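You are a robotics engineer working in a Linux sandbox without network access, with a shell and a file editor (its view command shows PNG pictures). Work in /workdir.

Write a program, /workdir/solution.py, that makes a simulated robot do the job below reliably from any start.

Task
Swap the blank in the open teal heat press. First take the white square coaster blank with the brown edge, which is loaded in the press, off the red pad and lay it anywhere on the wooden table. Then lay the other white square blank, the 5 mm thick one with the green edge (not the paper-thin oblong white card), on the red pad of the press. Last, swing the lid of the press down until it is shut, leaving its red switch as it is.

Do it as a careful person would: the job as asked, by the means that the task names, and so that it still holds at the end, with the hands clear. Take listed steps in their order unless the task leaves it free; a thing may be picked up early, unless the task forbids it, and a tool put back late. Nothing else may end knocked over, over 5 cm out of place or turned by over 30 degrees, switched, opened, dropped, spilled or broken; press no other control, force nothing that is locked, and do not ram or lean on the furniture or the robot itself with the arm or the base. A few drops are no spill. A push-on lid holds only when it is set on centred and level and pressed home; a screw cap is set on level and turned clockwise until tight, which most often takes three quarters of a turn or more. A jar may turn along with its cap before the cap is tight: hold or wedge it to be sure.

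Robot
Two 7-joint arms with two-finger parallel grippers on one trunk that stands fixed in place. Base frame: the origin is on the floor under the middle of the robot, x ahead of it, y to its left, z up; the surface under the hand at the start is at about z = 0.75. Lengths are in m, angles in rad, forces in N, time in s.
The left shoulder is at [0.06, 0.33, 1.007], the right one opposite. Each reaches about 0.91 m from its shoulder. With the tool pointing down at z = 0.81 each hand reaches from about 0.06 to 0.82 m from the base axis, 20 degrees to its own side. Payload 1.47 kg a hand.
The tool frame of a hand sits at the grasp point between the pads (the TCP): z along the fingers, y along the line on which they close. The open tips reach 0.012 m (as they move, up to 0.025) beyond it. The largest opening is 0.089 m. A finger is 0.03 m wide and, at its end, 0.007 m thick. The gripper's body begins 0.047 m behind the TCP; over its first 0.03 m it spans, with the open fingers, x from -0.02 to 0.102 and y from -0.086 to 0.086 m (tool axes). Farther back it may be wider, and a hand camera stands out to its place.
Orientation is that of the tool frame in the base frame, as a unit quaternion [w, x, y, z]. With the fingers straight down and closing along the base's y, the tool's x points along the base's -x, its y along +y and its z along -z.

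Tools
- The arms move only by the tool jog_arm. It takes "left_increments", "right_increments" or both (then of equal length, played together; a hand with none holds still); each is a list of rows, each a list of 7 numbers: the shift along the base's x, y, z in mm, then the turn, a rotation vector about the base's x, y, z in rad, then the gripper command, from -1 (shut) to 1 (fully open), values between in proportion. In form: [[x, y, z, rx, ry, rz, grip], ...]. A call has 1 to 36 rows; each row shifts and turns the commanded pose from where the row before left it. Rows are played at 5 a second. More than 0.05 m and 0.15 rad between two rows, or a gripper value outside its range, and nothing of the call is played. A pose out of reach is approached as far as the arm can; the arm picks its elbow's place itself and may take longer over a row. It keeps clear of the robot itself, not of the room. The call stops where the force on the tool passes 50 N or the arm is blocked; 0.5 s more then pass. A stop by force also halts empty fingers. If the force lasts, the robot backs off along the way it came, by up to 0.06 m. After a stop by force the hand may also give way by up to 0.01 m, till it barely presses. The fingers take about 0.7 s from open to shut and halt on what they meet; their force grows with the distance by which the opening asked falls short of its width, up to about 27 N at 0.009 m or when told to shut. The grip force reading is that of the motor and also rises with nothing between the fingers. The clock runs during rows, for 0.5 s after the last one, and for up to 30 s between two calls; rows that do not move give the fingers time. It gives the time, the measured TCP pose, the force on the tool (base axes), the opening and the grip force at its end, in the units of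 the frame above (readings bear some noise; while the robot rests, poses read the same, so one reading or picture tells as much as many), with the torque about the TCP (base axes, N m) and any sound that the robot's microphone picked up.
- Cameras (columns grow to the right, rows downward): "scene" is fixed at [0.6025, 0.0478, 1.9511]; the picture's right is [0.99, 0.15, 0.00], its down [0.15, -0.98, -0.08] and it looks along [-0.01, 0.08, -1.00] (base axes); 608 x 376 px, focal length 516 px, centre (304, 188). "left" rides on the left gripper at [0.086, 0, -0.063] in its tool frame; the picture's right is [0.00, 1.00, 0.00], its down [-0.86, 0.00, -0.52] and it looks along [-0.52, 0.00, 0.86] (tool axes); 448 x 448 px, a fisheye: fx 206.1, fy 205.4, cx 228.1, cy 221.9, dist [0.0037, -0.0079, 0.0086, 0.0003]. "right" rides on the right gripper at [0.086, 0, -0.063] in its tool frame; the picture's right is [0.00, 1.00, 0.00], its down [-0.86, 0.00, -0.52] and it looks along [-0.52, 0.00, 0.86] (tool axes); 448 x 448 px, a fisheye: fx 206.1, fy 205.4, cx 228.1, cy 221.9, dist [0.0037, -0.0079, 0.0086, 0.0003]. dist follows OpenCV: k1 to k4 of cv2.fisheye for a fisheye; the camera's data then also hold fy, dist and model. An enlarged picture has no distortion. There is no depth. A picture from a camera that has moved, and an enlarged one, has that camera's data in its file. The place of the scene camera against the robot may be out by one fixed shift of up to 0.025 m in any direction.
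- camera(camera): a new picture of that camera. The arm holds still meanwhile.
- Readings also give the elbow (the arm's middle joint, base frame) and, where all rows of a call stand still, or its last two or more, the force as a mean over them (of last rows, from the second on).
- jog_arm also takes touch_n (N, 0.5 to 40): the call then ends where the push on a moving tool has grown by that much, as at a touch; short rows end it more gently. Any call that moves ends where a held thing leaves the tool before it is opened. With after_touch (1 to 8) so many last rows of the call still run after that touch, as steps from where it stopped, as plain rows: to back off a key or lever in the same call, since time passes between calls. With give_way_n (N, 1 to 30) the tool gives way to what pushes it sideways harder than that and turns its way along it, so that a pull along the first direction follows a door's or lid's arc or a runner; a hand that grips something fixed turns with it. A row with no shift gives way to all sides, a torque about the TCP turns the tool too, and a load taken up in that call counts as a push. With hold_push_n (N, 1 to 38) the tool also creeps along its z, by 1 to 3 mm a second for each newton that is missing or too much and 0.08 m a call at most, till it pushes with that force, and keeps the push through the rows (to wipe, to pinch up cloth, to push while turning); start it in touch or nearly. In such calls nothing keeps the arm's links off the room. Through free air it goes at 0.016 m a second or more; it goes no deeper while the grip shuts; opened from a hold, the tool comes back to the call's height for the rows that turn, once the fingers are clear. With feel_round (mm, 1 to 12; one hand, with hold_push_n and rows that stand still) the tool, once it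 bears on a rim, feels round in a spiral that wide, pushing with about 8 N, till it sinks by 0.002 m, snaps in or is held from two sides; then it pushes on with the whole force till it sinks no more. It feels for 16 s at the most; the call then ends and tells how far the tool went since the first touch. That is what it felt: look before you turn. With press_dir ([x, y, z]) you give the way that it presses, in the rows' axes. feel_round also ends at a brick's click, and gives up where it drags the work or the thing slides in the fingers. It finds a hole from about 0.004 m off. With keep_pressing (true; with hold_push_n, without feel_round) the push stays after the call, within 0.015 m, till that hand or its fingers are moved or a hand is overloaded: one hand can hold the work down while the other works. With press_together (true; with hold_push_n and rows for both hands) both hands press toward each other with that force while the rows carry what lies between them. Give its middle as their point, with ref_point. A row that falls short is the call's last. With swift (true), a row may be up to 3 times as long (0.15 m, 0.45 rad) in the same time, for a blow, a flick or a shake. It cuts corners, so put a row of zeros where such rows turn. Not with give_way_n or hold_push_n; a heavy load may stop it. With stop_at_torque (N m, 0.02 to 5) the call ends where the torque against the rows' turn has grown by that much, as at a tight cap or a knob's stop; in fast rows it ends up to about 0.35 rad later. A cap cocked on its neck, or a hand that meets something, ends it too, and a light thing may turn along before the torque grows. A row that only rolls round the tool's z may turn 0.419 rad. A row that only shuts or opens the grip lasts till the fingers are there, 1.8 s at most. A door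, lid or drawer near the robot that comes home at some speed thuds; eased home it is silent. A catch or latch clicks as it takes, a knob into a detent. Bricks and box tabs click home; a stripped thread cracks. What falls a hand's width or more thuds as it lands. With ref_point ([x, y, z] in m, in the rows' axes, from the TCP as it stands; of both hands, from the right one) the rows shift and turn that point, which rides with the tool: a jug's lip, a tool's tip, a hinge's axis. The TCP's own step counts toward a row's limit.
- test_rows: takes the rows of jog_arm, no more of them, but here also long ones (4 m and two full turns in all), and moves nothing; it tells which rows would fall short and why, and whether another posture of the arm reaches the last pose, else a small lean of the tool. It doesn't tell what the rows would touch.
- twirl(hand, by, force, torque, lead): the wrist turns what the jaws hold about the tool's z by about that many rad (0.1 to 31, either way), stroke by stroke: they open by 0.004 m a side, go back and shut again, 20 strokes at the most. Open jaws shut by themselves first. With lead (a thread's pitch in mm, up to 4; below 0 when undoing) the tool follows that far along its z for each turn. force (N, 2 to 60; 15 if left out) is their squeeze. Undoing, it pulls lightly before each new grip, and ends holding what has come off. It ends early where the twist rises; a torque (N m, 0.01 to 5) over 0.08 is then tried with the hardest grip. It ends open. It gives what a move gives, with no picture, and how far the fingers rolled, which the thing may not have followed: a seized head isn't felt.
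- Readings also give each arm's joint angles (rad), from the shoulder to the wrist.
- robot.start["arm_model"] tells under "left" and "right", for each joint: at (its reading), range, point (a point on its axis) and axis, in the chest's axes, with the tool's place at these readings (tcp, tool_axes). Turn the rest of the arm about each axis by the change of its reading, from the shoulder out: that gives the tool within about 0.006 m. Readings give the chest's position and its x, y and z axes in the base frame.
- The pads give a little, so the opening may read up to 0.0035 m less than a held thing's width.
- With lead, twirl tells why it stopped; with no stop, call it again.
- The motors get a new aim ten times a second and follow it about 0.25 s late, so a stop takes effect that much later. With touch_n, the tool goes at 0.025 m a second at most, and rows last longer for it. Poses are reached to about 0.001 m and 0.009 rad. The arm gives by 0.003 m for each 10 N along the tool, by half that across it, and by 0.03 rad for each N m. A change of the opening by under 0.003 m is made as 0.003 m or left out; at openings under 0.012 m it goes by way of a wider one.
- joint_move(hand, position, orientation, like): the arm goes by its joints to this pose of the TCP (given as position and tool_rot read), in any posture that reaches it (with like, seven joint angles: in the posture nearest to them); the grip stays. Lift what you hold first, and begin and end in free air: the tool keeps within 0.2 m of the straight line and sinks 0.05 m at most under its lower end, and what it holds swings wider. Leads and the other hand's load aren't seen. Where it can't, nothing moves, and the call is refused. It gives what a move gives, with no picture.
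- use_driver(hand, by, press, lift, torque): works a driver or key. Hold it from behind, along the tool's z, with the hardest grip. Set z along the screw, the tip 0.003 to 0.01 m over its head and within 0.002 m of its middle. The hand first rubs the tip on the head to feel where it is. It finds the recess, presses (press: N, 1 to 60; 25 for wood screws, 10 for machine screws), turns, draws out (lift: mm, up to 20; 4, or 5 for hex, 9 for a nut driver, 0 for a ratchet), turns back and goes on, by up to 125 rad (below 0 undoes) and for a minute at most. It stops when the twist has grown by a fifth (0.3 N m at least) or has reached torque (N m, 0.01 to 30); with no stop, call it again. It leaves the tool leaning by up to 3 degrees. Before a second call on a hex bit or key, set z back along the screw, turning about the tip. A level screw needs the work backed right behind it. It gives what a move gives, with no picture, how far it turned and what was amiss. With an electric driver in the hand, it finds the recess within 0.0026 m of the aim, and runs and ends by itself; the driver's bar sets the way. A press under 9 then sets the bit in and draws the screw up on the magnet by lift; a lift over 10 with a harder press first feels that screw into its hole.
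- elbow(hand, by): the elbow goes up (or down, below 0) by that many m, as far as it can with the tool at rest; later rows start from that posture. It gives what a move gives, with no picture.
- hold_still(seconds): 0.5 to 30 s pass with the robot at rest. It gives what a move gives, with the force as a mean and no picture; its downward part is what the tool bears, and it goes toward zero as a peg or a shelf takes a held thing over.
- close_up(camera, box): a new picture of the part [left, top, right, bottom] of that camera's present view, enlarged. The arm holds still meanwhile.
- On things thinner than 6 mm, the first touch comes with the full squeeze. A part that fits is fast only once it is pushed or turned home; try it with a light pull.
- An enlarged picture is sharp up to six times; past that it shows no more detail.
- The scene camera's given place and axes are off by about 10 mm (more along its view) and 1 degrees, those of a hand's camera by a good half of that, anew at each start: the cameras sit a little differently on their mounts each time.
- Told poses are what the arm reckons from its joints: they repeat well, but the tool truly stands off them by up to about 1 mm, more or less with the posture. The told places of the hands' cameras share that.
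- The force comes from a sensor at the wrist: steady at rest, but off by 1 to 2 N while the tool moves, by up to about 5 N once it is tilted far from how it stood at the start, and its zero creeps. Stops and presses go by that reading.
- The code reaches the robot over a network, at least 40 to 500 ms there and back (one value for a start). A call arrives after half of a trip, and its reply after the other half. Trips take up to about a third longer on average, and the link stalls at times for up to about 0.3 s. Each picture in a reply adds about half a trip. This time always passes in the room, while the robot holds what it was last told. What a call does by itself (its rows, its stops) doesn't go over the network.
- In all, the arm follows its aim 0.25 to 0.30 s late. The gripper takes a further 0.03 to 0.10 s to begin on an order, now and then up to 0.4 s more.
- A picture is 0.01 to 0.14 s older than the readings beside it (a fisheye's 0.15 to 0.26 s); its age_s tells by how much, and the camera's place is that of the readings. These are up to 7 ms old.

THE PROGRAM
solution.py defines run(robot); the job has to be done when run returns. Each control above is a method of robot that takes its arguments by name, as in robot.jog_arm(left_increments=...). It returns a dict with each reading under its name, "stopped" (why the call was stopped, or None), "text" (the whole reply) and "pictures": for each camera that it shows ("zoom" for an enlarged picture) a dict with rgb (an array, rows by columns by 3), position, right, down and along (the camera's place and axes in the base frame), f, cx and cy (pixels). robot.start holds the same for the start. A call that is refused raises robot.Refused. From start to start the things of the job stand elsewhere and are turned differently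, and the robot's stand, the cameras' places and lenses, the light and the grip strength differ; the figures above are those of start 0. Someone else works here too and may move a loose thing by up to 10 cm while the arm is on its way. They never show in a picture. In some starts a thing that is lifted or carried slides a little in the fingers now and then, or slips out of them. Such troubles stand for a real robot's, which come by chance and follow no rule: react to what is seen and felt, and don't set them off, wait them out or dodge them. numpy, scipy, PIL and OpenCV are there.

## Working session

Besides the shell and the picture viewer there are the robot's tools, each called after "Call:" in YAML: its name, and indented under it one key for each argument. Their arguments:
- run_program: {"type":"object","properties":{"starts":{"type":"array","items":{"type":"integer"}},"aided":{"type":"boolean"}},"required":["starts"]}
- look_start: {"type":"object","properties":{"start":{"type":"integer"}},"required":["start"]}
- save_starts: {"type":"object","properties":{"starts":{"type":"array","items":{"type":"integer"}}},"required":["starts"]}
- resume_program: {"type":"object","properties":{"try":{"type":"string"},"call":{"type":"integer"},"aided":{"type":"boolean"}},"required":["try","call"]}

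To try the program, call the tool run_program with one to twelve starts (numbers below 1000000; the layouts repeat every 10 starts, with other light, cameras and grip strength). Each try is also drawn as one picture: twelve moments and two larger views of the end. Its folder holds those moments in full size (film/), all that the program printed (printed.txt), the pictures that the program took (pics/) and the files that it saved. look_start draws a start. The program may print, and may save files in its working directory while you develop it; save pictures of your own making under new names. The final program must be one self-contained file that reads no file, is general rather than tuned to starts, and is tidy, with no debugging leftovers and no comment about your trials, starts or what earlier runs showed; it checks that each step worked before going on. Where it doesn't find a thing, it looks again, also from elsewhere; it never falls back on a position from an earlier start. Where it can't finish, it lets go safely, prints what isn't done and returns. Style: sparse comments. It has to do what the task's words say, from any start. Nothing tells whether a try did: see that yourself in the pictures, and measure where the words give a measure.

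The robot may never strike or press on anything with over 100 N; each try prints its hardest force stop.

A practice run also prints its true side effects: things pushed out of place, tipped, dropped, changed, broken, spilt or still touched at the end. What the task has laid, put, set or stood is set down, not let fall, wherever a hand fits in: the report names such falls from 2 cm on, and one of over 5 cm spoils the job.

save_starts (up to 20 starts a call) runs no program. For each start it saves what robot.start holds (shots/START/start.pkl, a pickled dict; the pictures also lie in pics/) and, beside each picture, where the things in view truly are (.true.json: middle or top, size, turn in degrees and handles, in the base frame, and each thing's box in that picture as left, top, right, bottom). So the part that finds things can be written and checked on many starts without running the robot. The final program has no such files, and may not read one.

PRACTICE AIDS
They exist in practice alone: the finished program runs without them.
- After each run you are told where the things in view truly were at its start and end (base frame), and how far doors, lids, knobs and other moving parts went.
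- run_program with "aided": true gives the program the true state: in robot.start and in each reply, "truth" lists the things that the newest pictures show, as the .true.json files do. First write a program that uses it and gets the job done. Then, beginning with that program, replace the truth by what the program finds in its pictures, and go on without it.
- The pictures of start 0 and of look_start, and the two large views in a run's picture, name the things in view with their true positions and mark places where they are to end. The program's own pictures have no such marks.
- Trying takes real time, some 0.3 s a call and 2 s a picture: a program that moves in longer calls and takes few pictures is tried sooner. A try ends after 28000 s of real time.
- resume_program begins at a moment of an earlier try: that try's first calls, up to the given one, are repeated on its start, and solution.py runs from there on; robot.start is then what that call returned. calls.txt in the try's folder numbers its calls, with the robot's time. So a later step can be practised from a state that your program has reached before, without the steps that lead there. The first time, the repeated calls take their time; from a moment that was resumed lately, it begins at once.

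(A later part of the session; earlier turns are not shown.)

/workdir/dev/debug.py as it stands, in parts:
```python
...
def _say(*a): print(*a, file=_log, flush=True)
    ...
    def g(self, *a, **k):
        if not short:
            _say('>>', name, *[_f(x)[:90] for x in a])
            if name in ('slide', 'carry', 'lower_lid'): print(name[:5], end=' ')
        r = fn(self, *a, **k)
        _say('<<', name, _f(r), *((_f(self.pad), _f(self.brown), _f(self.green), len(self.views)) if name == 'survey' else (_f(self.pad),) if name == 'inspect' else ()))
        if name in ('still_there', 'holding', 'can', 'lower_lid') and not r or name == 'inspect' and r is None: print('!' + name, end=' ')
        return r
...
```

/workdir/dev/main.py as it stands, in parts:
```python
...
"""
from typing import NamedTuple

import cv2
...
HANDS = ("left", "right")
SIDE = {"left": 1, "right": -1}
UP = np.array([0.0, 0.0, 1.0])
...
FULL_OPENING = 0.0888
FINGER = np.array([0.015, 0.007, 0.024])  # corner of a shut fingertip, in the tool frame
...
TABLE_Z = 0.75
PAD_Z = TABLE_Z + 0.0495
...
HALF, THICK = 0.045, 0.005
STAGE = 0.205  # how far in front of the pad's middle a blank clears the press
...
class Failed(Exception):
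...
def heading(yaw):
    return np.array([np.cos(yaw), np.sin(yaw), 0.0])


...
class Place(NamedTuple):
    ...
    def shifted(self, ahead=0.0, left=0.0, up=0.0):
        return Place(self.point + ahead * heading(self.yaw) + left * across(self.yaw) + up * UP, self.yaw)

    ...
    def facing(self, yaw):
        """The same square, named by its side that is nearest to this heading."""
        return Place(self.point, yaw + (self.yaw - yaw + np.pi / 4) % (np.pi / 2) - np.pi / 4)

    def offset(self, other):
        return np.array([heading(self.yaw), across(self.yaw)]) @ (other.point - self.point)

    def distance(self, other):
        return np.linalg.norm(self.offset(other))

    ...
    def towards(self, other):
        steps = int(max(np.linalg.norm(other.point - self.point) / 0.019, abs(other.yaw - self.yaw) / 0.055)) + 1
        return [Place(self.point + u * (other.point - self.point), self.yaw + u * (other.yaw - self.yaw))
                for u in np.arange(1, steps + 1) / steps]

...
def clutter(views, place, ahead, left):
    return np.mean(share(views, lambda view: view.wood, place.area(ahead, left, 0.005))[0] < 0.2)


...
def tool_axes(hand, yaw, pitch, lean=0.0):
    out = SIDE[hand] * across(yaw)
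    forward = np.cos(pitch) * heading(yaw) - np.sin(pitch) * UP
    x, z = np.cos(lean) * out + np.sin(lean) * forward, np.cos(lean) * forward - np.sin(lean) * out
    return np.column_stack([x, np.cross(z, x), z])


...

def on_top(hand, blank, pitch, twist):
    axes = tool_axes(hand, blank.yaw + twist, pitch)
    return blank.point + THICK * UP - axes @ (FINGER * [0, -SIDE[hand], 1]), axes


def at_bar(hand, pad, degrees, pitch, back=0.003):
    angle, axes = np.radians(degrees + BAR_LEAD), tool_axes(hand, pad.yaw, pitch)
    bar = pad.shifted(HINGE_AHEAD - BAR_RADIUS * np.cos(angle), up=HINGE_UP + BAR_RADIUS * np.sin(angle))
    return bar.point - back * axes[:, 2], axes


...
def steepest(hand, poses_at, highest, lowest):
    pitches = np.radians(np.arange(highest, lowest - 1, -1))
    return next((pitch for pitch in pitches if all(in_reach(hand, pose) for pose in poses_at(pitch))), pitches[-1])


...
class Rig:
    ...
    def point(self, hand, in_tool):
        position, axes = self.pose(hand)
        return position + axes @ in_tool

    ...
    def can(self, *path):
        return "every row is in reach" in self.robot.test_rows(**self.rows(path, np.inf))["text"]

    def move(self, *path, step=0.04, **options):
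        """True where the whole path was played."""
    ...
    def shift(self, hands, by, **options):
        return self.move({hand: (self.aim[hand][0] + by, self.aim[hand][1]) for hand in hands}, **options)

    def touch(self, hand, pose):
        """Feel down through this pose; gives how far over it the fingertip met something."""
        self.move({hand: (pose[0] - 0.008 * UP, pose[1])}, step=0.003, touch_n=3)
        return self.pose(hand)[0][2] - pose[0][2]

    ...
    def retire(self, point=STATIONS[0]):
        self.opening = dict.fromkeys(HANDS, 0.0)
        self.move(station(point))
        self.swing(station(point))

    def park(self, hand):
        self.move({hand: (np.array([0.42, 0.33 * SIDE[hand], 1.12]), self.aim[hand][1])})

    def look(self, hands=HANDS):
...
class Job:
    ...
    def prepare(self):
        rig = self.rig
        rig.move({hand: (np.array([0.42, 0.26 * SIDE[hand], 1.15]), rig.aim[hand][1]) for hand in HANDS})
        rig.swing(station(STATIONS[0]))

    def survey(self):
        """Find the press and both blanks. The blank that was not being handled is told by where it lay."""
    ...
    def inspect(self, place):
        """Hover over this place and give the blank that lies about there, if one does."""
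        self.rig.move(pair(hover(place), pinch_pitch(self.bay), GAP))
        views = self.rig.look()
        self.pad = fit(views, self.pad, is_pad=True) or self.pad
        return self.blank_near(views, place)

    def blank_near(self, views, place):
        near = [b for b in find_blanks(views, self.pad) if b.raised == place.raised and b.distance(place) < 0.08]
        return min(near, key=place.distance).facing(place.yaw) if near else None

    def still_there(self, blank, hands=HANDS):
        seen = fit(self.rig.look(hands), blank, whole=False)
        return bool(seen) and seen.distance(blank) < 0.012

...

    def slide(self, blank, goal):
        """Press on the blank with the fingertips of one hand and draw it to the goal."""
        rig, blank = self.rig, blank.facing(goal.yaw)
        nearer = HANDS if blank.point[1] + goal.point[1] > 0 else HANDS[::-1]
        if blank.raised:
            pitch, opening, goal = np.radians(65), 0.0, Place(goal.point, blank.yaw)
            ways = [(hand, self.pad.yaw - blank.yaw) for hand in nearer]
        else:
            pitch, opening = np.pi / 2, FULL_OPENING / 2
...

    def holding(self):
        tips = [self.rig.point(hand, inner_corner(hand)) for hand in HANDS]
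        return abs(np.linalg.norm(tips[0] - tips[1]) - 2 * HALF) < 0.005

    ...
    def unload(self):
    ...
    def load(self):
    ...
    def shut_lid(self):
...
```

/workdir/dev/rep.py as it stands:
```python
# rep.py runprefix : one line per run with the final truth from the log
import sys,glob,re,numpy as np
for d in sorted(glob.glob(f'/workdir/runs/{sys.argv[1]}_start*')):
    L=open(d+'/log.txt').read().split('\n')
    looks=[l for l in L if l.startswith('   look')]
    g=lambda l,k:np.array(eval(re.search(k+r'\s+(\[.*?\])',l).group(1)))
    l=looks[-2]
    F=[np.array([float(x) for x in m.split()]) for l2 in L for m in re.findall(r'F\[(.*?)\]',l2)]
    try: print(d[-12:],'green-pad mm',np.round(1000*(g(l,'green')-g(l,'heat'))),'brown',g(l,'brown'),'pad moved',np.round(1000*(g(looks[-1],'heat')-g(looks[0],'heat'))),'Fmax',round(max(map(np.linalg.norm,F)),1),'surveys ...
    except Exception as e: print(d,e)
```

View /workdir/runs/013_start54/film.png

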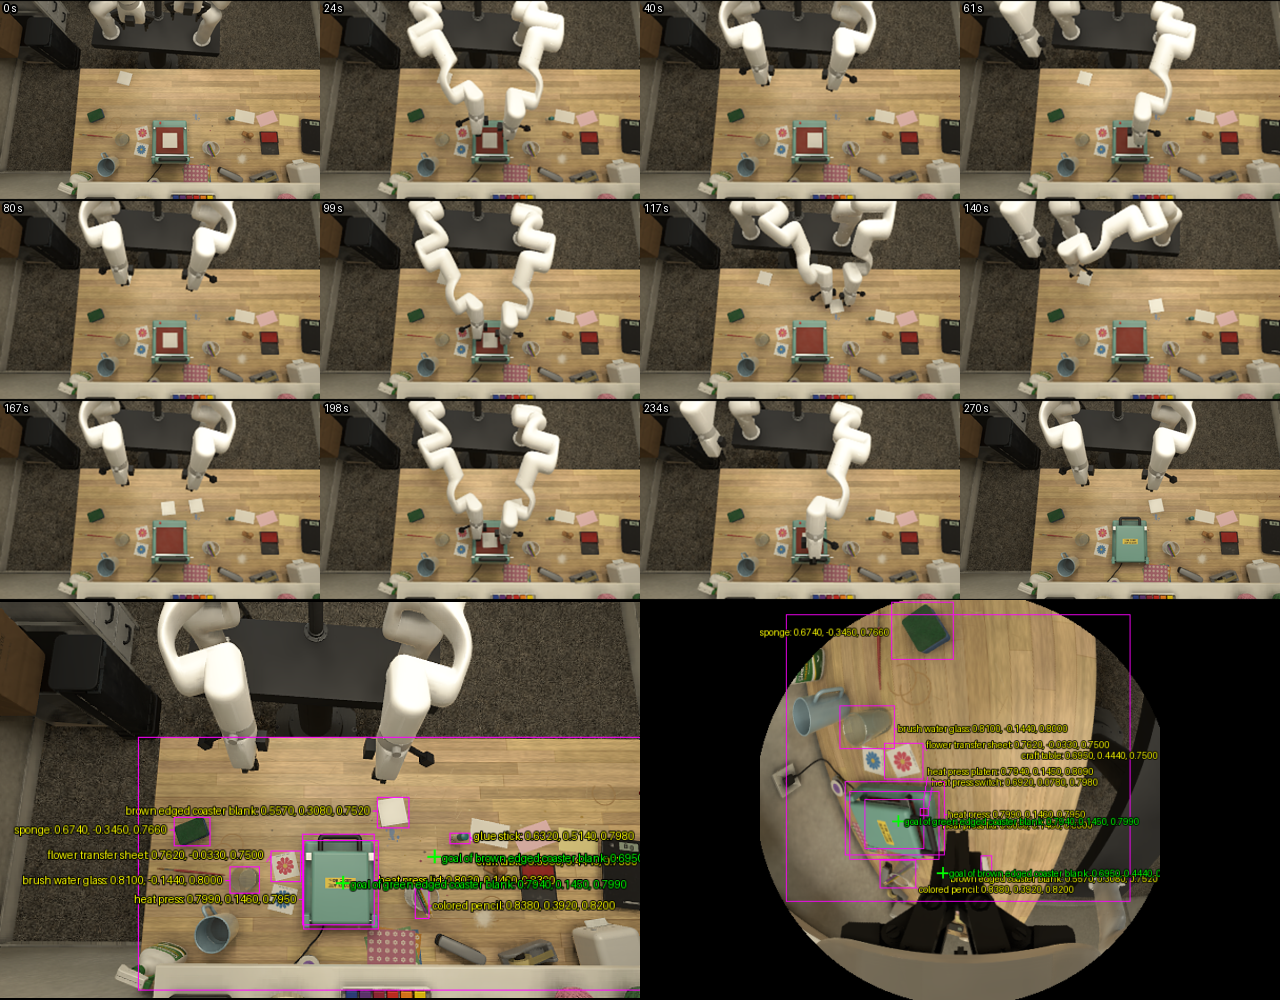

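Call:
run_program:
  starts: [63,73,83,66,76,60,70,61,67,77,69,79]
  aided: true

```text
start 63: the program ran to its end; ended at 194 s after 123 calls; force stops 0; side effects: none; picture: runs/014_start63/film.png
truly, at the start (base frame, m): brown edged coaster blank middle [0.782, 0.067, 0.802], turned 177.0 degrees; craft table top [0.719, 0.375, 0.75], turned 177.0 degrees; green edged coaster blank middle [0.616, -0.133, 0.752], turned 97.0 degrees; heat press pad top [0.782, 0.067, 0.799], turned 177.0 degrees; heat press lid middle [0.883, 0.063, 0.93], turned to 79.9 degrees (shut -1.0, open 80.0)
truly, at the end (base frame, m): brown edged coaster blank middle [0.564, 0.256, 0.752], turned -167.0 degrees; craft table top [0.719, 0.375, 0.75], turned 177.0 degrees; heat press pad top [0.782, 0.067, 0.799], turned 177.0 degrees; heat press lid middle [0.791, 0.067, 0.83], turned to -0.1 degrees (shut -1.0, open 80.0); heat press switch middle [0.672, 0.012, 0.798], slid to 0.0 (shut 0.0, open 0.016); flower transfer sheet middle [0.729, -0.106, 0.75], turned -79.0 degrees; brush water glass middle [0.764, -0.222, 0.8], turned 177.0 degrees; glue stick middle [0.664, 0.453, 0.798], turned 177.0 degrees; heat press platen middle [0.782, 0.067, 0.809], turned to 0.1 degrees (shut -2.0, open 2.0); heat press middle [0.787, 0.067, 0.795], turned 177.0 degrees; colored pencil middle [0.854, 0.307, 0.82], turned 173.0 degrees; colored pencil middle [0.855, 0.314, 0.82], turned 177.0 degrees; sponge middle [0.606, -0.405, 0.766]; colored pencil middle [0.854, 0.322, 0.82], turned -178.0 degrees; pen pot middle [0.838, 0.315, 0.799], turned 177.0 degrees
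truly, parts that move: heat press lid turns from -1 (shut) to 80 (open) degrees: 79.9 at the start, -0.1 to 80 on the way, -0.1 at the end; heat press switch slides from 0 (shut) to 16 (open) mm: 0 at the start, 0 to 0 on the way, 0 at the end; heat press platen turns from -2 (shut) to 2 (open) degrees: -0 at the start, -0.1 to 0.1 on the way, 0.1 at the end
carry slide carry lower The blanks are swapped and the lid is shut.

start 73: the program ran to its end; ended at 293 s after 166 calls; force stops 0; side effects: none; picture: runs/014_start73/film.png
truly, at the start (base frame, m): brown edged coaster blank middle [0.782, 0.067, 0.802], turned 177.0 degrees; craft table top [0.719, 0.375, 0.75], turned 177.0 degrees; green edged coaster blank middle [0.616, -0.133, 0.752], turned 97.0 degrees; heat press pad top [0.782, 0.067, 0.799], turned 177.0 degrees; heat press lid middle [0.883, 0.062, 0.93], turned to 79.9 degrees (shut -1.0, open 80.0)
truly, at the end (base frame, m): brown edged coaster blank middle [0.566, 0.257, 0.752], turned -167.0 degrees; craft table top [0.719, 0.375, 0.75], turned 177.0 degrees; heat press pad top [0.782, 0.067, 0.799], turned 177.0 degrees; heat press lid middle [0.791, 0.067, 0.83], turned to -0.1 degrees (shut -1.0, open 80.0); heat press switch middle [0.672, 0.012, 0.798], slid to 0.0 (shut 0.0, open 0.016); flower transfer sheet middle [0.729, -0.106, 0.75], turned -79.0 degrees; brush water glass middle [0.764, -0.222, 0.8], turned 177.0 degrees; glue stick middle [0.664, 0.453, 0.798], turned 177.0 degrees; heat press platen middle [0.782, 0.067, 0.809], turned to 0.1 degrees (shut -2.0, open 2.0); heat press middle [0.787, 0.067, 0.795], turned 177.0 degrees; colored pencil middle [0.854, 0.307, 0.82], turned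 173.0 degrees; colored pencil middle [0.855, 0.314, 0.82], turned 177.0 degrees; sponge middle [0.606, -0.406, 0.766]; colored pencil middle [0.855, 0.321, 0.82], turned -178.0 degrees; pen pot middle [0.838, 0.315, 0.799], turned 177.0 degrees
truly, parts that move: heat press lid turns from -1 (shut) to 80 (open) degrees: 79.9 at the start, -0.1 to 80 on the way, -0.1 at the end; heat press platen turns from -2 (shut) to 2 (open) degrees: -0 at the start, -0.1 to 0.1 on the way, 0.1 at the end; heat press switch slides from 0 (shut) to 16 (open) mm: 0 at the start, 0 to 0 on the way, 0 at the end; hole punch lever turns from 0 (shut) to 16 (open) degrees: -0 at the start, -0 to -0 on the way, -0 at the end
carry !still_there slide carry slide carry lower The blanks are swapped and the lid is shut.

start 83: the program ran to its end; ended at 254 s after 166 calls; force stops 0; side effects: none; picture: runs/014_start83/film.png
truly, at the start (base frame, m): brown edged coaster blank middle [0.782, 0.067, 0.802], turned 177.0 degrees; craft table top [0.719, 0.375, 0.75], turned 177.0 degrees; green edged coaster blank middle [0.616, -0.133, 0.752], turned 97.0 degrees; heat press pad top [0.782, 0.067, 0.799], turned 177.0 degrees; heat press lid middle [0.883, 0.063, 0.93], turned to 79.9 degrees (shut -1.0, open 80.0)
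truly, at the end (base frame, m): brown edged coaster blank middle [0.565, 0.255, 0.752], turned -168.0 degrees; craft table top [0.719, 0.375, 0.75], turned 177.0 degrees; heat press pad top [0.782, 0.067, 0.799], turned 177.0 degrees; heat press lid middle [0.791, 0.067, 0.83], turned to -0.1 degrees (shut -1.0, open 80.0); heat press switch middle [0.672, 0.012, 0.798], slid to 0.0 (shut 0.0, open 0.016); flower transfer sheet middle [0.729, -0.106, 0.75], turned -79.0 degrees; brush water glass middle [0.764, -0.222, 0.8], turned 177.0 degrees; glue stick middle [0.664, 0.453, 0.798], turned 177.0 degrees; heat press platen middle [0.782, 0.067, 0.809], turned to 0.1 degrees (shut -2.0, open 2.0); heat press middle [0.787, 0.067, 0.795], turned 177.0 degrees; colored pencil middle [0.854, 0.307, 0.82], turned 173.0 degrees; colored pencil middle [0.855, 0.314, 0.82], turned 177.0 degrees; sponge middle [0.606, -0.405, 0.766]; colored pencil middle [0.854, 0.322, 0.82], turned -178.0 degrees; pen pot middle [0.838, 0.315, 0.799], turned 177.0 degrees
truly, parts that move: heat press lid turns from -1 (shut) to 80 (open) degrees: 79.9 at the start, -0.1 to 80 on the way, -0.1 at the end; heat press switch slides from 0 (shut) to 16 (open) mm: 0 at the start, 0 to 0 on the way, 0 at the end; heat press platen turns from -2 (shut) to 2 (open) degrees: -0 at the start, -0.2 to 0.1 on the way, 0.1 at the end
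carry !still_there slide carry slide carry lower The blanks are swapped and the lid is shut.

start 66: the program ran to its end; ended at 228 s after 124 calls; force stops 0; side effects: none; picture: runs/014_start66/film.png
truly, at the start (base frame, m): brown edged coaster blank middle [0.784, 0.138, 0.802], turned -179.0 degrees; craft table top [0.702, 0.442, 0.75], turned -179.0 degrees; green edged coaster blank middle [0.548, 0.079, 0.752], turned -63.0 degrees; heat press pad top [0.784, 0.138, 0.799], turned -179.0 degrees; heat press lid middle [0.885, 0.14, 0.93], turned to 79.9 degrees (shut -1.0, open 80.0)
truly, at the end (base frame, m): brown edged coaster blank middle [0.557, 0.316, 0.752], turned -165.0 degrees; craft table top [0.702, 0.442, 0.75], turned -179.0 degrees; heat press pad top [0.784, 0.138, 0.799], turned -179.0 degrees; heat press lid middle [0.793, 0.138, 0.83], turned to -0.1 degrees (shut -1.0, open 80.0); heat press switch middle [0.678, 0.077, 0.798], slid to 0.0 (shut 0.0, open 0.016); heat press platen middle [0.784, 0.138, 0.809], turned to 0.1 degrees (shut -2.0, open 2.0); brush water glass middle [0.783, -0.152, 0.8], turned -179.0 degrees; flower transfer sheet middle [0.741, -0.037, 0.75], turned -75.0 degrees; sponge middle [0.636, -0.344, 0.766]; heat press middle [0.789, 0.138, 0.795], turned -179.0 degrees; glue stick middle [0.643, 0.516, 0.798], turned -179.0 degrees; colored pencil middle [0.841, 0.382, 0.82], turned 176.0 degrees; colored pencil middle [0.842, 0.389, 0.82], turned -179.0 degrees
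truly, parts that move: heat press lid turns from -1 (shut) to 80 (open) degrees: 79.9 at the start, -0.1 to 80 on the way, -0.1 at the end; heat press switch slides from 0 (shut) to 16 (open) mm: 0 at the start, 0 to 0 on the way, 0 at the end; heat press platen turns from -2 (shut) to 2 (open) degrees: -0 at the start, -0.1 to 0.1 on the way, 0.1 at the end
carry slide carry lower The blanks are swapped and the lid is shut.

start 76: the program ran to its end; ended at 192 s after 123 calls; force stops 0; side effects: none; picture: runs/014_start76/film.png
truly, at the start (base frame, m): brown edged coaster blank middle [0.784, 0.138, 0.802], turned -179.0 degrees; craft table top [0.702, 0.442, 0.75], turned -179.0 degrees; green edged coaster blank middle [0.548, 0.079, 0.752], turned -63.0 degrees; heat press pad top [0.784, 0.138, 0.799], turned -179.0 degrees; heat press lid middle [0.885, 0.14, 0.93], turned to 79.9 degrees (shut -1.0, open 80.0)
truly, at the end (base frame, m): brown edged coaster blank middle [0.557, 0.314, 0.752], turned -165.0 degrees; craft table top [0.702, 0.442, 0.75], turned -179.0 degrees; heat press pad top [0.783, 0.138, 0.799], turned -179.0 degrees; heat press lid middle [0.792, 0.138, 0.83], turned to -0.1 degrees (shut -1.0, open 80.0); heat press switch middle [0.677, 0.077, 0.798], slid to 0.0 (shut 0.0, open 0.016); heat press platen middle [0.783, 0.138, 0.809], turned to 0.1 degrees (shut -2.0, open 2.0); brush water glass middle [0.783, -0.152, 0.8], turned -179.0 degrees; flower transfer sheet middle [0.741, -0.037, 0.75], turned -75.0 degrees; sponge middle [0.636, -0.344, 0.766]; heat press middle [0.788, 0.138, 0.795], turned -179.0 degrees; glue stick middle [0.643, 0.516, 0.798], turned -179.0 degrees; colored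 pencil middle [0.841, 0.382, 0.82], turned 176.0 degrees; colored pencil middle [0.842, 0.389, 0.82], turned -179.0 degrees
truly, parts that move: heat press lid turns from -1 (shut) to 80 (open) degrees: 79.9 at the start, -0.1 to 79.9 on the way, -0.1 at the end; heat press platen turns from -2 (shut) to 2 (open) degrees: -0 at the start, -0.1 to 0.1 on the way, 0.1 at the end; heat press switch slides from 0 (shut) to 16 (open) mm: 0 at the start, 0 to 0 on the way, 0 at the end
carry slide carry lower The blanks are swapped and the lid is shut.

start 60: the program ran to its end; ended at 242 s after 166 calls; force stops 0; side effects: none; picture: runs/014_start60/film.png
truly, at the start (base frame, m): brown edged coaster blank middle [0.736, 0.213, 0.802], turned -176.0 degrees; craft table top [0.636, 0.512, 0.75], turned -176.0 degrees; green edged coaster blank middle [0.329, -0.025, 0.752], turned 143.0 degrees; heat press pad top [0.736, 0.213, 0.799], turned -176.0 degrees; heat press lid middle [0.837, 0.221, 0.93], turned to 79.9 degrees (shut -1.0, open 80.0)
truly, at the end (base frame, m): brown edged coaster blank middle [0.548, -0.02, 0.752], turned 179.0 degrees; craft table top [0.636, 0.512, 0.75], turned -176.0 degrees; heat press pad top [0.736, 0.213, 0.799], turned -176.0 degrees; heat press lid middle [0.745, 0.214, 0.83], turned to -0.1 degrees (shut -1.0, open 80.0); heat press switch middle [0.634, 0.145, 0.798], slid to 0.0 (shut 0.0, open 0.016); heat press platen middle [0.736, 0.213, 0.809], turned to 0.1 degrees (shut -2.0, open 2.0); sponge middle [0.616, -0.277, 0.766]; brush water glass middle [0.752, -0.076, 0.8], turned -176.0 degrees; heat press middle [0.741, 0.214, 0.795], turned -176.0 degrees; flower transfer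 sheet middle [0.704, 0.035, 0.75], turned -72.0 degrees; art brush middle [0.746, -0.267, 0.755], turned -91.0 degrees; colored pencil middle [0.779, 0.46, 0.82], turned 180.0 degrees; colored pencil middle [0.779, 0.467, 0.82], turned -176.0 degrees
truly, parts that move: heat press lid turns from -1 (shut) to 80 (open) degrees: 79.9 at the start, -0.1 to 80 on the way, -0.1 at the end; heat press platen turns from -2 (shut) to 2 (open) degrees: -0 at the start, -0.1 to 0.1 on the way, 0.1 at the end; heat press switch slides from 0 (shut) to 16 (open) mm: 0 at the start, 0 to 0 on the way, 0 at the end; hole punch lever turns from 0 (shut) to 16 (open) degrees: -0 at the start, -0 to -0 on the way, -0 at the end
carry !still_there slide carry slide carry lower The blanks are swapped and the lid is shut.

start 70: the program ran to its end; ended at 209 s after 123 calls; force stops 0; side effects: none; picture: runs/014_start70/film.png
truly, at the start (base frame, m): brown edged coaster blank middle [0.736, 0.213, 0.802], turned -176.0 degrees; craft table top [0.636, 0.512, 0.75], turned -176.0 degrees; green edged coaster blank middle [0.329, -0.025, 0.752], turned 143.0 degrees; heat press pad top [0.736, 0.213, 0.799], turned -176.0 degrees; heat press lid middle [0.837, 0.221, 0.93], turned to 79.9 degrees (shut -1.0, open 80.0)
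truly, at the end (base frame, m): brown edged coaster blank middle [0.55, -0.025, 0.752], turned 179.0 degrees; craft table top [0.636, 0.512, 0.75], turned -176.0 degrees; heat press pad top [0.736, 0.213, 0.799], turned -176.0 degrees; heat press lid middle [0.744, 0.214, 0.83], turned to -0.1 degrees (shut -1.0, open 80.0); heat press switch middle [0.633, 0.145, 0.798], slid to 0.0 (shut 0.0, open 0.016); heat press platen middle [0.736, 0.213, 0.809], turned to 0.1 degrees (shut -2.0, open 2.0); sponge middle [0.616, -0.277, 0.766]; brush water glass middle [0.752, -0.076, 0.8], turned -176.0 degrees; heat press middle [0.741, 0.214, 0.795], turned -176.0 degrees; flower transfer sheet middle [0.704, 0.035, 0.75], turned -72.0 degrees; art brush middle [0.746, -0.267, 0.755], turned -91.0 degrees; colored pencil middle [0.779, 0.46, 0.82], turned 180.0 degrees; colored pencil middle [0.779, 0.467, 0.82], turned -176.0 degrees
truly, parts that move: heat press lid turns from -1 (shut) to 80 (open) degrees: 79.9 at the start, -0.1 to 80 on the way, -0.1 at the end; heat press switch slides from 0 (shut) to 16 (open) mm: 0 at the start, 0 to 0 on the way, 0 at the end; heat press platen turns from -2 (shut) to 2 (open) degrees: -0 at the start, -0.1 to 0.1 on the way, 0.1 at the end
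carry slide carry lower The blanks are swapped and the lid is shut.

start 61: the program ran to its end; ended at 202 s after 123 calls; force stops 0; side effects: none; picture: runs/014_start61/film.png
truly, at the start (base frame, m): brown edged coaster blank middle [0.765, 0.144, 0.802], turned -179.0 degrees; craft table top [0.684, 0.448, 0.75], turned -179.0 degrees; green edged coaster blank middle [0.344, -0.154, 0.752], turned -128.0 degrees; heat press pad top [0.765, 0.144, 0.799], turned -179.0 degrees; heat press lid middle [0.866, 0.145, 0.93], turned to 79.9 degrees (shut -1.0, open 80.0)
truly, at the end (base frame, m): brown edged coaster blank middle [0.537, 0.322, 0.752], turned -166.0 degrees; craft table top [0.684, 0.448, 0.75], turned -179.0 degrees; heat press pad top [0.765, 0.144, 0.799], turned -179.0 degrees; heat press lid middle [0.774, 0.144, 0.83], turned to -0.1 degrees (shut -1.0, open 80.0); heat press switch middle [0.659, 0.082, 0.798], slid to 0.0 (shut 0.0, open 0.016); heat press platen middle [0.765, 0.144, 0.809], turned to 0.1 degrees (shut -2.0, open 2.0); brush water glass middle [0.764, -0.146, 0.8], turned -179.0 degrees; flower transfer sheet middle [0.722, -0.032, 0.75], turned -75.0 degrees; sponge middle [0.616, -0.338, 0.766]; heat press middle [0.77, 0.144, 0.795], turned -179.0 degrees; glue stick middle [0.625, 0.522, 0.798], turned -179.0 degrees; colored pencil middle [0.823, 0.387, 0.82], turned 176.0 degrees; colored pencil middle [0.823, 0.395, 0.82], turned -179.0 degrees; colored pencil middle [0.823, 0.402, 0.82], turned -175.0 degrees; pen pot middle [0.806, 0.395, 0.799], turned -179.0 degrees
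truly, parts that move: heat press lid turns from -1 (shut) to 80 (open) degrees: 79.9 at the start, -0.1 to 80 on the way, -0.1 at the end; heat press switch slides from 0 (shut) to 16 (open) mm: 0 at the start, 0 to 0 on the way, 0 at the end; heat press platen turns from -2 (shut) to 2 (open) degrees: -0 at the start, -0.1 to 0.1 on the way, 0.1 at the end; hole punch lever turns from 0 (shut) to 16 (open) degrees: -0 at the start, -0 to -0 on the way, -0 at the end
carry slide carry lower The blanks are swapped and the lid is shut.

start 67: the program ran to its end; ended at 206 s after 123 calls; force stops 0; side effects: none; picture: runs/014_start67/film.png
truly, at the start (base frame, m): brown edged coaster blank middle [0.73, 0.153, 0.802], turned -177.0 degrees; craft table top [0.639, 0.454, 0.75], turned -177.0 degrees; green edged coaster blank middle [0.377, 0.195, 0.752], turned -125.0 degrees; heat press pad top [0.73, 0.153, 0.799], turned -177.0 degrees; heat press lid middle [0.831, 0.157, 0.93], turned to 79.9 degrees (shut -1.0, open 80.0)
truly, at the end (base frame, m): brown edged coaster blank middle [0.532, -0.033, 0.752], turned 179.0 degrees; craft table top [0.639, 0.454, 0.75], turned -177.0 degrees; heat press pad top [0.73, 0.153, 0.799], turned -177.0 degrees; heat press lid middle [0.739, 0.153, 0.83], turned to -0.1 degrees (shut -1.0, open 80.0); heat press switch middle [0.626, 0.088, 0.798], slid to 0.0 (shut 0.0, open 0.016); heat press platen middle [0.73, 0.153, 0.809], turned to 0.1 degrees (shut -2.0, open 2.0); brush water glass middle [0.738, -0.137, 0.8], turned -177.0 degrees; heat press middle [0.735, 0.153, 0.795], turned -177.0 degrees; flower transfer sheet middle [0.693, -0.024, 0.75], turned -73.0 degrees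; sponge middle [0.597, -0.334, 0.766]; colored pencil middle [0.78, 0.398, 0.82], turned 178.0 degrees; colored pencil middle [0.78, 0.405, 0.82], turned -177.0 degrees; colored pencil middle [0.779, 0.412, 0.82], turned -173.0 degrees; pen pot middle [0.763, 0.404, 0.799], turned -177.0 degrees; glue stick middle [0.578, 0.526, 0.798], turned -177.0 degrees; flower transfer sheet middle [0.798, -0.024, 0.75], turned -100.0 degrees
truly, parts that move: heat press lid turns from -1 (shut) to 80 (open) degrees: 79.9 at the start, -0.1 to 79.9 on the way, -0.1 at the end; heat press switch slides from 0 (shut) to 16 (open) mm: 0 at the start, 0 to 0 on the way, 0 at the end; heat press platen turns from -2 (shut) to 2 (open) degrees: -0 at the start, -0.1 to 0.1 on the way, 0.1 at the end
carry slide carry lower The blanks are swapped and the lid is shut.

start 77: the program ran to its end; ended at 175 s after 123 calls; force stops 0; side effects: none; picture: runs/014_start77/film.png
truly, at the start (base frame, m): brown edged coaster blank middle [0.73, 0.152, 0.802], turned -177.0 degrees; craft table top [0.639, 0.453, 0.75], turned -177.0 degrees; green edged coaster blank middle [0.377, 0.194, 0.752], turned -125.0 degrees; heat press pad top [0.73, 0.152, 0.799], turned -177.0 degrees; heat press lid middle [0.831, 0.157, 0.93], turned to 79.9 degrees (shut -1.0, open 80.0)
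truly, at the end (base frame, m): brown edged coaster blank middle [0.532, -0.035, 0.752], turned 179.0 degrees; craft table top [0.639, 0.453, 0.75], turned -177.0 degrees; heat press pad top [0.73, 0.152, 0.799], turned -177.0 degrees; heat press lid middle [0.739, 0.153, 0.83], turned to -0.1 degrees (shut -1.0, open 80.0); heat press switch middle [0.626, 0.088, 0.798], slid to 0.0 (shut 0.0, open 0.016); heat press platen middle [0.73, 0.152, 0.809], turned to 0.1 degrees (shut -2.0, open 2.0); brush water glass middle [0.738, -0.138, 0.8], turned -177.0 degrees; heat press middle [0.735, 0.152, 0.795], turned -177.0 degrees; flower transfer sheet middle [0.693, -0.025, 0.75], turned -73.0 degrees; sponge middle [0.597, -0.334, 0.766]; colored pencil middle [0.78, 0.397, 0.82], turned 178.0 degrees; colored pencil middle [0.78, 0.405, 0.82], turned -177.0 degrees; colored pencil middle [0.78, 0.412, 0.82], turned -173.0 degrees; glue stick middle [0.578, 0.526, 0.798], turned -177.0 degrees; pen pot middle [0.764, 0.404, 0.799], turned -177.0 degrees; flower transfer sheet middle [0.798, -0.025, 0.75], turned -100.0 degrees
truly, parts that move: heat press lid turns from -1 (shut) to 80 (open) degrees: 79.9 at the start, -0.1 to 80 on the way, -0.1 at the end; heat press platen turns from -2 (shut) to 2 (open) degrees: -0 at the start, -0.1 to 0.1 on the way, 0.1 at the end; heat press switch slides from 0 (shut) to 16 (open) mm: 0 at the start, 0 to 0 on the way, 0 at the end; hole punch lever turns from 0 (shut) to 16 (open) degrees: -0 at the start, -0 to -0 on the way, -0 at the end
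carry slide carry lower The blanks are swapped and the lid is shut.

start 69: the program ran to its end; ended at 200 s after 123 calls; force stops 0; side effects: none; picture: runs/014_start69/film.png
truly, at the start (base frame, m): brown edged coaster blank middle [0.734, -0.063, 0.802], turned 174.0 degrees; craft table top [0.69, 0.248, 0.75], turned 174.0 degrees; green edged coaster blank middle [0.457, -0.1, 0.752], turned -53.0 degrees; heat press pad top [0.734, -0.063, 0.799], turned 174.0 degrees; heat press lid middle [0.835, -0.074, 0.93], turned to 79.9 degrees (shut -1.0, open 80.0)
truly, at the end (base frame, m): brown edged coaster blank middle [0.53, 0.139, 0.752], turned -173.0 degrees; craft table top [0.69, 0.248, 0.75], turned 174.0 degrees; heat press pad top [0.734, -0.063, 0.799], turned 174.0 degrees; heat press lid middle [0.743, -0.064, 0.83], turned to -0.1 degrees (shut -1.0, open 80.0); heat press switch middle [0.621, -0.112, 0.798], slid to 0.0 (shut 0.0, open 0.016); glue stick middle [0.641, 0.329, 0.798], turned 174.0 degrees; heat press platen middle [0.734, -0.063, 0.809], turned to 0.1 degrees (shut -2.0, open 2.0); heat press middle [0.739, -0.064, 0.795], turned 174.0 degrees; flower transfer sheet middle [0.671, -0.233, 0.75], turned -82.0 degrees; colored pencil middle [0.821, 0.171, 0.82], turned 169.0 degrees; colored pencil middle [0.823, 0.186, 0.82], turned 178.0 degrees; colored pencil middle [0.822, 0.178, 0.82], turned 174.0 degrees; pen pot middle [0.806, 0.18, 0.799], turned 174.0 degrees; brush water glass middle [0.698, -0.351, 0.8], turned 174.0 degrees; blank card middle [0.634, 0.45, 0.75], turned -108.0 degrees; flower transfer sheet middle [0.775, -0.249, 0.75], turned -109.0 degrees
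truly, parts that move: heat press lid turns from -1 (shut) to 80 (open) degrees: 79.9 at the start, -0.1 to 80 on the way, -0.1 at the end; heat press switch slides from 0 (shut) to 16 (open) mm: 0 at the start, 0 to 0 on the way, 0 at the end; heat press platen turns from -2 (shut) to 2 (open) degrees: -0 at the start, -0.1 to 0.1 on the way, 0.1 at the end; hole punch lever turns from 0 (shut) to 16 (open) degrees: -0 at the start, -0 to -0 on the way, -0 at the end
carry slide carry lower The blanks are swapped and the lid is shut.

start 79: the program ran to its end; ended at 174 s after 122 calls; force stops 0; side effects: none; picture: runs/014_start79/film.png
truly, at the start (base frame, m): brown edged coaster blank middle [0.734, -0.063, 0.802], turned 174.0 degrees; craft table top [0.69, 0.248, 0.75], turned 174.0 degrees; green edged coaster blank middle [0.457, -0.1, 0.752], turned -53.0 degrees; heat press pad top [0.734, -0.063, 0.799], turned 174.0 degrees; heat press lid middle [0.835, -0.074, 0.93], turned to 79.9 degrees (shut -1.0, open 80.0)
truly, at the end (base frame, m): brown edged coaster blank middle [0.529, 0.14, 0.752], turned -173.0 degrees; craft table top [0.69, 0.248, 0.75], turned 174.0 degrees; heat press pad top [0.734, -0.063, 0.799], turned 174.0 degrees; heat press lid middle [0.743, -0.064, 0.83], turned to -0.1 degrees (shut -1.0, open 80.0); glue stick middle [0.641, 0.329, 0.798], turned 174.0 degrees; heat press platen middle [0.734, -0.063, 0.809], turned to 0.1 degrees (shut -2.0, open 2.0); heat press middle [0.739, -0.064, 0.795], turned 174.0 degrees; flower transfer sheet middle [0.671, -0.233, 0.75], turned -82.0 degrees; colored pencil middle [0.821, 0.171, 0.82], turned 169.0 degrees; colored pencil middle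 [0.823, 0.186, 0.82], turned 178.0 degrees; colored pencil middle [0.822, 0.178, 0.82], turned 174.0 degrees; pen pot middle [0.806, 0.18, 0.799], turned 174.0 degrees; brush water glass middle [0.698, -0.351, 0.8], turned 174.0 degrees; blank card middle [0.634, 0.45, 0.75], turned -108.0 degrees; flower transfer sheet middle [0.775, -0.249, 0.75], turned -109.0 degrees; rubber stamp middle [0.753, 0.437, 0.789], turned -124.0 degrees
truly, parts that move: heat press lid turns from -1 (shut) to 80 (open) degrees: 79.9 at the start, -0.1 to 80 on the way, -0.1 at the end; heat press platen turns from -2 (shut) to 2 (open) degrees: -0 at the start, -0.1 to 0.1 on the way, 0.1 at the end; heat press switch slides from 0 (shut) to 16 (open) mm: 0 at the start, 0 to 0 on the way, 0 at the end
carry slide carry lower The blanks are swapped and the lid is shut.
```

```bash
cd /workdir && python3 dev/rep.py 014; sed -n '/>> slide/,/<< slide/p' runs/011_start21/log.txt | cut -c1-150; grep -h -B1 'still_there False' runs/01[0-4]*/log.txt | grep look | cut -c1-140; python3 - <<'EOF'
import sys; sys.path.insert(0,'dev')
from main import *
for p in [(0.83,0.18),(0.83,0.11),(0.82,0.03),(0.82,0.21),(0.85,0.14),(0.77,-0.1)]:
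    b=Place(np.r_[p,PAD_Z],0.07)
    print(p,[round(np.degrees(steepest(h,lambda q:[on_top(h,b.shifted(up=u),q,0) for u in (0,0.14)],80,30))) for h in HANDS])
EOF
```

```text
/014_start60 green-pad mm [5. 3. 3.] brown [ 0.548 -0.02   0.752] pad moved [0. 0. 0.] Fmax 10.9 surveys 6 multi 0
/014_start61 green-pad mm [-1.  1.  3.] brown [0.537 0.322 0.752] pad moved [0. 0. 0.] Fmax 9.5 surveys 4 multi 0
/014_start63 green-pad mm [ 2. -4.  3.] brown [0.564 0.256 0.752] pad moved [0. 0. 0.] Fmax 10.4 surveys 4 multi 0
/014_start66 green-pad mm [ 2. -3.  3.] brown [0.557 0.316 0.752] pad moved [0. 0. 0.] Fmax 12.5 surveys 4 multi 0
/014_start67 green-pad mm [-1. -2.  3.] brown [ 0.532 -0.033  0.752] pad moved [0. 0. 0.] Fmax 12.2 surveys 4 multi 0
/014_start69 green-pad mm [ 0. -2.  3.] brown [0.53  0.139 0.752] pad moved [0. 0. 0.] Fmax 11.2 surveys 4 multi 0
/014_start70 green-pad mm [0. 1. 3.] brown [ 0.55  -0.025  0.752] pad moved [0. 0. 0.] Fmax 10.4 surveys 4 multi 0
/014_start73 green-pad mm [-2.  1.  3.] brown [0.566 0.257 0.752] pad moved [0. 0. 0.] Fmax 11.9 surveys 6 multi 0
/014_start76 green-pad mm [-1. -2.  3.] brown [0.557 0.314 0.752] pad moved [-1.  0.  0.] Fmax 11.0 surveys 4 multi 0
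/014_start77 green-pad mm [2. 1. 3.] brown [ 0.532 -0.035  0.752] pad moved [0. 0. 0.] Fmax 12.4 surveys 4 multi 0
/014_start79 green-pad mm [ 2. -1.  3.] brown [0.529 0.14  0.752] pad moved [0. 0. 0.] Fmax 9.3 surveys 4 multi 0
/014_start83 green-pad mm [-3.  0.  3.] brown [0.565 0.255 0.752] pad moved [0. 0. 0.] Fmax 11.1 surveys 6 multi 0
>> slide (0.7929,0.1315,0.7995|0.8) (0.7659,0.1432,0.7995|0.6)
   t=54.0 | l [0.5188 0.2102 1.0747] e[ 1.1 -0.8  0.4] F[ 0.  -0.2  0. ] q[-0.1 -0.2  0.3  2.1  0.1  1.   1.8] | r [ 0.5176 -0.1113  1.0735] e[-0.1 -0
   t=59.5 | r [ 0.4197 -0.3293  1.119 ] e[-0.3  0.7 -1. ] F[ 0.  -0.1 -0.4] q[ 0.1 -0.6 -0.1  2.2 -0.   1.3  1.6] 
<< can True
   t=62.7 | l [0.7887 0.1312 0.969 ] e[-0.4 -0.3 -0.2] F[ 0.1 -0.2  0.1] q[ 0.3  0.7  0.   1.1 -0.2  0.9  2. ] 
   look 6 brown [0.793, 0.132, 0.802] -179.0 0; green [0.344, -0.154, 0.752] -128.0 0; heat  [0.765, 0.144, 0.799] -179.0 ;
<< blank_near (0.7936,0.1293,0.7995|0.3)
   t=65.4 | l [0.7895 0.129  0.9387] e[-0.3 -0.3 -0.5] F[ 0.  -0.3 -0.5] q[ 0.3  0.8  0.   1.2 -0.2  0.8  2. ] 
   t=70.8 | l [0.79   0.1287 0.8408] e[ 0.2 -0.6 -0.4] F[ 0.1 -0.4  0. ] q[ 0.3  0.9 -0.   1.3 -0.2  0.6  2. ] 
   look 7 brown [0.793, 0.132, 0.802] -179.0 0; green [0.344, -0.154, 0.752] -128.0 0; heat  [0.765, 0.144, 0.799] -179.0 ;
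<< still_there True
   t=74.0 | l [0.79   0.1288 0.8292] e[ 0.2 -0.5  8. ] F[ 0.3 -0.1  0.5] q[ 0.3  0.9 -0.   1.3 -0.2  0.6  2. ] stopped in row 7 (left hand): the force
<< touch -0.0000
   t=75.2 | l [0.7665 0.1421 0.829 ] e[ 4.4 -1.1 -0.2] F[ 1.6 -1.1  5.7] q[ 0.3  0.8 -0.   1.5 -0.2  0.5  2. ] 
   t=76.7 | l [0.7644 0.143  0.9616] e[ 2.3 -0.2 -7.6] F[ 0.  -0.1 -0.9] q[ 0.3  0.6 -0.   1.3 -0.2  0.8  2. ] 
<< slide None
   look 6 brown [0.516, 0.302, 0.752] -166.0 0; green [0.453, -0.148, 0.752] -161.0 0; heat  [0.742, 0.125, 0.799] 180.0 ;
   look 2 brown [0.793, 0.132, 0.802] -179.0 0; green [0.344, -0.154, 0.752] -128.0 0; heat  [0.765, 0.144, 0.799] -179.0 ;
   look 2 brown [0.709, 0.152, 0.802] 179.0 0; green [0.513, -0.114, 0.752] -162.0 0; heat  [0.742, 0.125, 0.799] 180.0 ;
   look 3 brown [0.752, 0.065, 0.802] 178.0 0; green [0.616, -0.133, 0.752] 97.0 0; heat  [0.782, 0.067, 0.799] 177.0 ;
   look 6 brown [0.556, 0.305, 0.752] -166.0 0; green [0.419, -0.098, 0.752] -9.0 0; heat  [0.794, 0.145, 0.799] -176.0 ;
   look 6 brown [0.527, 0.138, 0.752] -175.0 0; green [0.451, -0.008, 0.752] -53.0 0; heat  [0.734, -0.063, 0.799] 174.0 ;
   look 2 brown [0.735, 0.151, 0.802] -179.0 0; green [0.344, -0.154, 0.752] -128.0 0; heat  [0.765, 0.144, 0.799] -179.0 ;
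   look 6 brown [0.518, 0.308, 0.752] -165.0 0; green [0.566, -0.129, 0.752] -162.0 0; heat  [0.742, 0.125, 0.799] 180.0 ;
   look 2 brown [0.792, 0.038, 0.802] 177.0 0; green [0.616, -0.133, 0.752] 97.0 0; heat  [0.782, 0.067, 0.799] 177.0 ;
   look 2 brown [0.791, 0.176, 0.802] -177.0 0; green [0.403, -0.19, 0.752] -10.0 0; heat  [0.794, 0.145, 0.799] -176.0 ;
   look 2 brown [0.802, 0.172, 0.802] -179.0 0; green [0.547, 0.079, 0.752] -63.0 0; heat  [0.784, 0.139, 0.799] -179.0 ;
   look 2 brown [0.725, 0.247, 0.802] -175.0 0; green [0.329, -0.025, 0.752] 143.0 0; heat  [0.736, 0.213, 0.799] -176.0 ;
   look 2 brown [0.815, 0.092, 0.802] 175.0 0; green [0.616, -0.133, 0.752] 97.0 0; heat  [0.782, 0.067, 0.799] 177.0 ;
   look 2 brown [0.771, 0.095, 0.802] 177.0 0; green [0.616, -0.133, 0.752] 97.0 0; heat  [0.782, 0.067, 0.799] 177.0 ;
(0.83, 0.18) [66, 30]
(0.83, 0.11) [62, 30]
(0.82, 0.03) [56, 51]
(0.82, 0.21) [70, 30]
(0.85, 0.14) [59, 30]
(0.77, -0.1) [48, 75]
```

```bash
cd /workdir && python3 - <<'EOF'
s=open('dev/main.py').read()
old=s[s.index("def on_top("):s.index("def at_bar(")]
new='''def on_top(hand, blank, pitch, twist, back=0.0):
    axes = tool_axes(hand, blank.yaw + twist, pitch)
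    return blank.point + THICK * UP - axes @ (FINGER * [0, -SIDE[hand], 1] + [0, 0, back]), axes


'''
s=s.replace(old,new)
old=s[s.index("    def slide(self, blank, goal):"):s.index("    def holding(self):")]
new='''    def ways_to_slide(self, blank, goal):
        """Hand, pitch and twist against the blank, best first."""
        hands = HANDS if blank.point[1] + goal.point[1] > 0 else HANDS[::-1]
        if blank.raised:
            twist = self.pad.yaw - blank.yaw
            pitches = [steepest(hand, lambda pitch: [on_top(hand, place, pitch, twist) for place in (blank, goal)],
                                65, 45) for hand in hands]
            return sorted([(hand, pitch, twist) for hand, pitch in zip(hands, pitches)], key=lambda way: -way[1])

        def crowding(way):
            hand, _, twist = way
            under_camera = (-0.06 * SIDE[hand], 0.125 * SIDE[hand])
            return clutter(self.views, Place(blank.point, blank.yaw + twist), (-0.09, 0.09), under_camera) // 0.06

        return sorted([(hand, np.pi / 2, SIDE[hand] * roll - (blank.yaw + goal.yaw) / 2)
                       for roll in (-0.3, 0.3) for hand in hands], key=crowding)

    def slide(self, blank, goal):
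        """Press on the blank with the fingertips of one hand and draw it to the goal, or else halfway."""
        rig, blank = self.rig, blank.facing(goal.yaw)
        if blank.raised:
            goal = Place(goal.point, blank.yaw)

        def route(start):
            too_close = 0 if start.raised else max(0, self.pad.offset(start)[0] + STAGE + 0.01)
            clear = Place(start.point - too_close * heading(self.pad.yaw), start.yaw)
            places = [*start.towards(clear), *clear.towards(goal)]
            return places[:round(part * len(places))]

        def poses(places, back=0.0):
            return [{hand: on_top(hand, place, pitch, twist, back)} for place in places]

        for part, (hand, pitch, twist) in product((1, 0.5), self.ways_to_slide(blank, goal)):
            rig.retire()
            rig.park(HANDS[hand == "left"])
            if rig.can(*poses([blank], 0.14), *poses([blank, *route(blank)[::3], route(blank)[-1]])):
                break
        else:
            raise Failed("no hand can slide the blank from where it lies")
        rig.opening[hand] = 0.0 if blank.raised else FULL_OPENING / 2
        rig.move(*poses([blank], 0.14))
        blank = self.blank_near(rig.look([hand]), blank)
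        if not blank:
            return
        if (rig.move(*poses([blank], 0.11)) and rig.move(*poses([blank], 0.013), step=0.005, touch_n=6)
                and self.still_there(blank, [hand]) and rig.move(*poses([blank.shifted(up=0.012)]))):
            height = rig.touch(hand, poses([blank])[0][hand])
            if abs(height) < 0.0035:
                rig.move(*poses([place.shifted(up=height) for place in route(blank)]), hold_push_n=5,
                         press_dir=(-UP).tolist())
        rig.shift([hand], 0.02 * UP)
        rig.shift([hand], -0.12 * rig.aim[hand][1][:, 2])

'''
new=new.replace('''        if (rig.move(*poses([blank], 0.11)) and rig.move(*poses([blank], 0.013), step=0.005, touch_n=6)
                and self.still_there(blank, [hand]) and rig.move(*poses([blank.shifted(up=0.012)]))):''','''        if (rig.move(*poses([blank], 0.11)) and rig.move(*poses([blank.shifted(up=0.012)]), step=0.005, touch_n=6)
                and self.still_there(blank, [hand])):''')
s=s.replace(old,new)
s=s.replace("from typing import NamedTuple\n","from itertools import product\nfrom typing import NamedTuple\n")
open('dev/main.py','w').write(s)
EOF
cat > dev/stress.py <<'EOF'

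_run = run
_CASES = {  # pad x: brown offset on the pad, green place (x, y, yaw), green after the unloading
    794: ((0.033, -0.035), (0.46, -0.28, 0.6), None),
    782: ((0.033, -0.036), (0.655, -0.22, 0.1), None),
    784: ((-0.033, -0.036), (0.598, 0.13, 0.1), None),
    736: ((0.033, 0.036), None, (0.435, -0.03, 0.7)),
    734: ((0.033, 0.036), None, (0.56, -0.18, 0.3)),
    730: ((-0.033, 0.036), (0.31, 0.27, 0.7), None),
    765: ((0.033, -0.036), (0.32, -0.25, 0.0), None),
    787: ((0.033, -0.036), None, (0.58, -0.02, 0.7)),
}
def run(robot):
    job = Job(robot); job.prepare(); job.survey(); job.brown_rests = False
    x = 1000 * _T['heat press pad']['top'][0]; y = _T['heat press pad']['top'][1]
    key = min(_CASES, key=lambda k: abs(k - x) + (50 if (k == 734) != (y < 0) else 0))
    off, g1, g2 = _CASES[key]
    def put(g):
        for _ in range(3):
            goal = Place(np.r_[g[:2], TABLE_Z], g[2]); job.brown_rests = True
            if job.green.distance(goal) > 0.02: job.slide(job.green, goal); job.survey()
    for _ in range(2):
        b = job.inspect(job.pad); goal = job.pad.shifted(*off)
        if b and b.distance(goal) > 0.01: job.slide(b, goal); job.survey()
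    if g1: put(g1)
    print('| set up', key, '|', end=' '); _say('SETUP DONE')
    job.brown_rests = True; job.brown = None
    job.unload()
    if g2: put(g2); print('| set up 2 |', end=' '); _say('SETUP DONE')
    job.load(); job.shut_lid(); print('done')
EOF
cat dev/main.py dev/debug.py dev/stress.py > solution.py; python3 -c "import ast;ast.parse(open('solution.py').read())"
```

```text
(no output)
```

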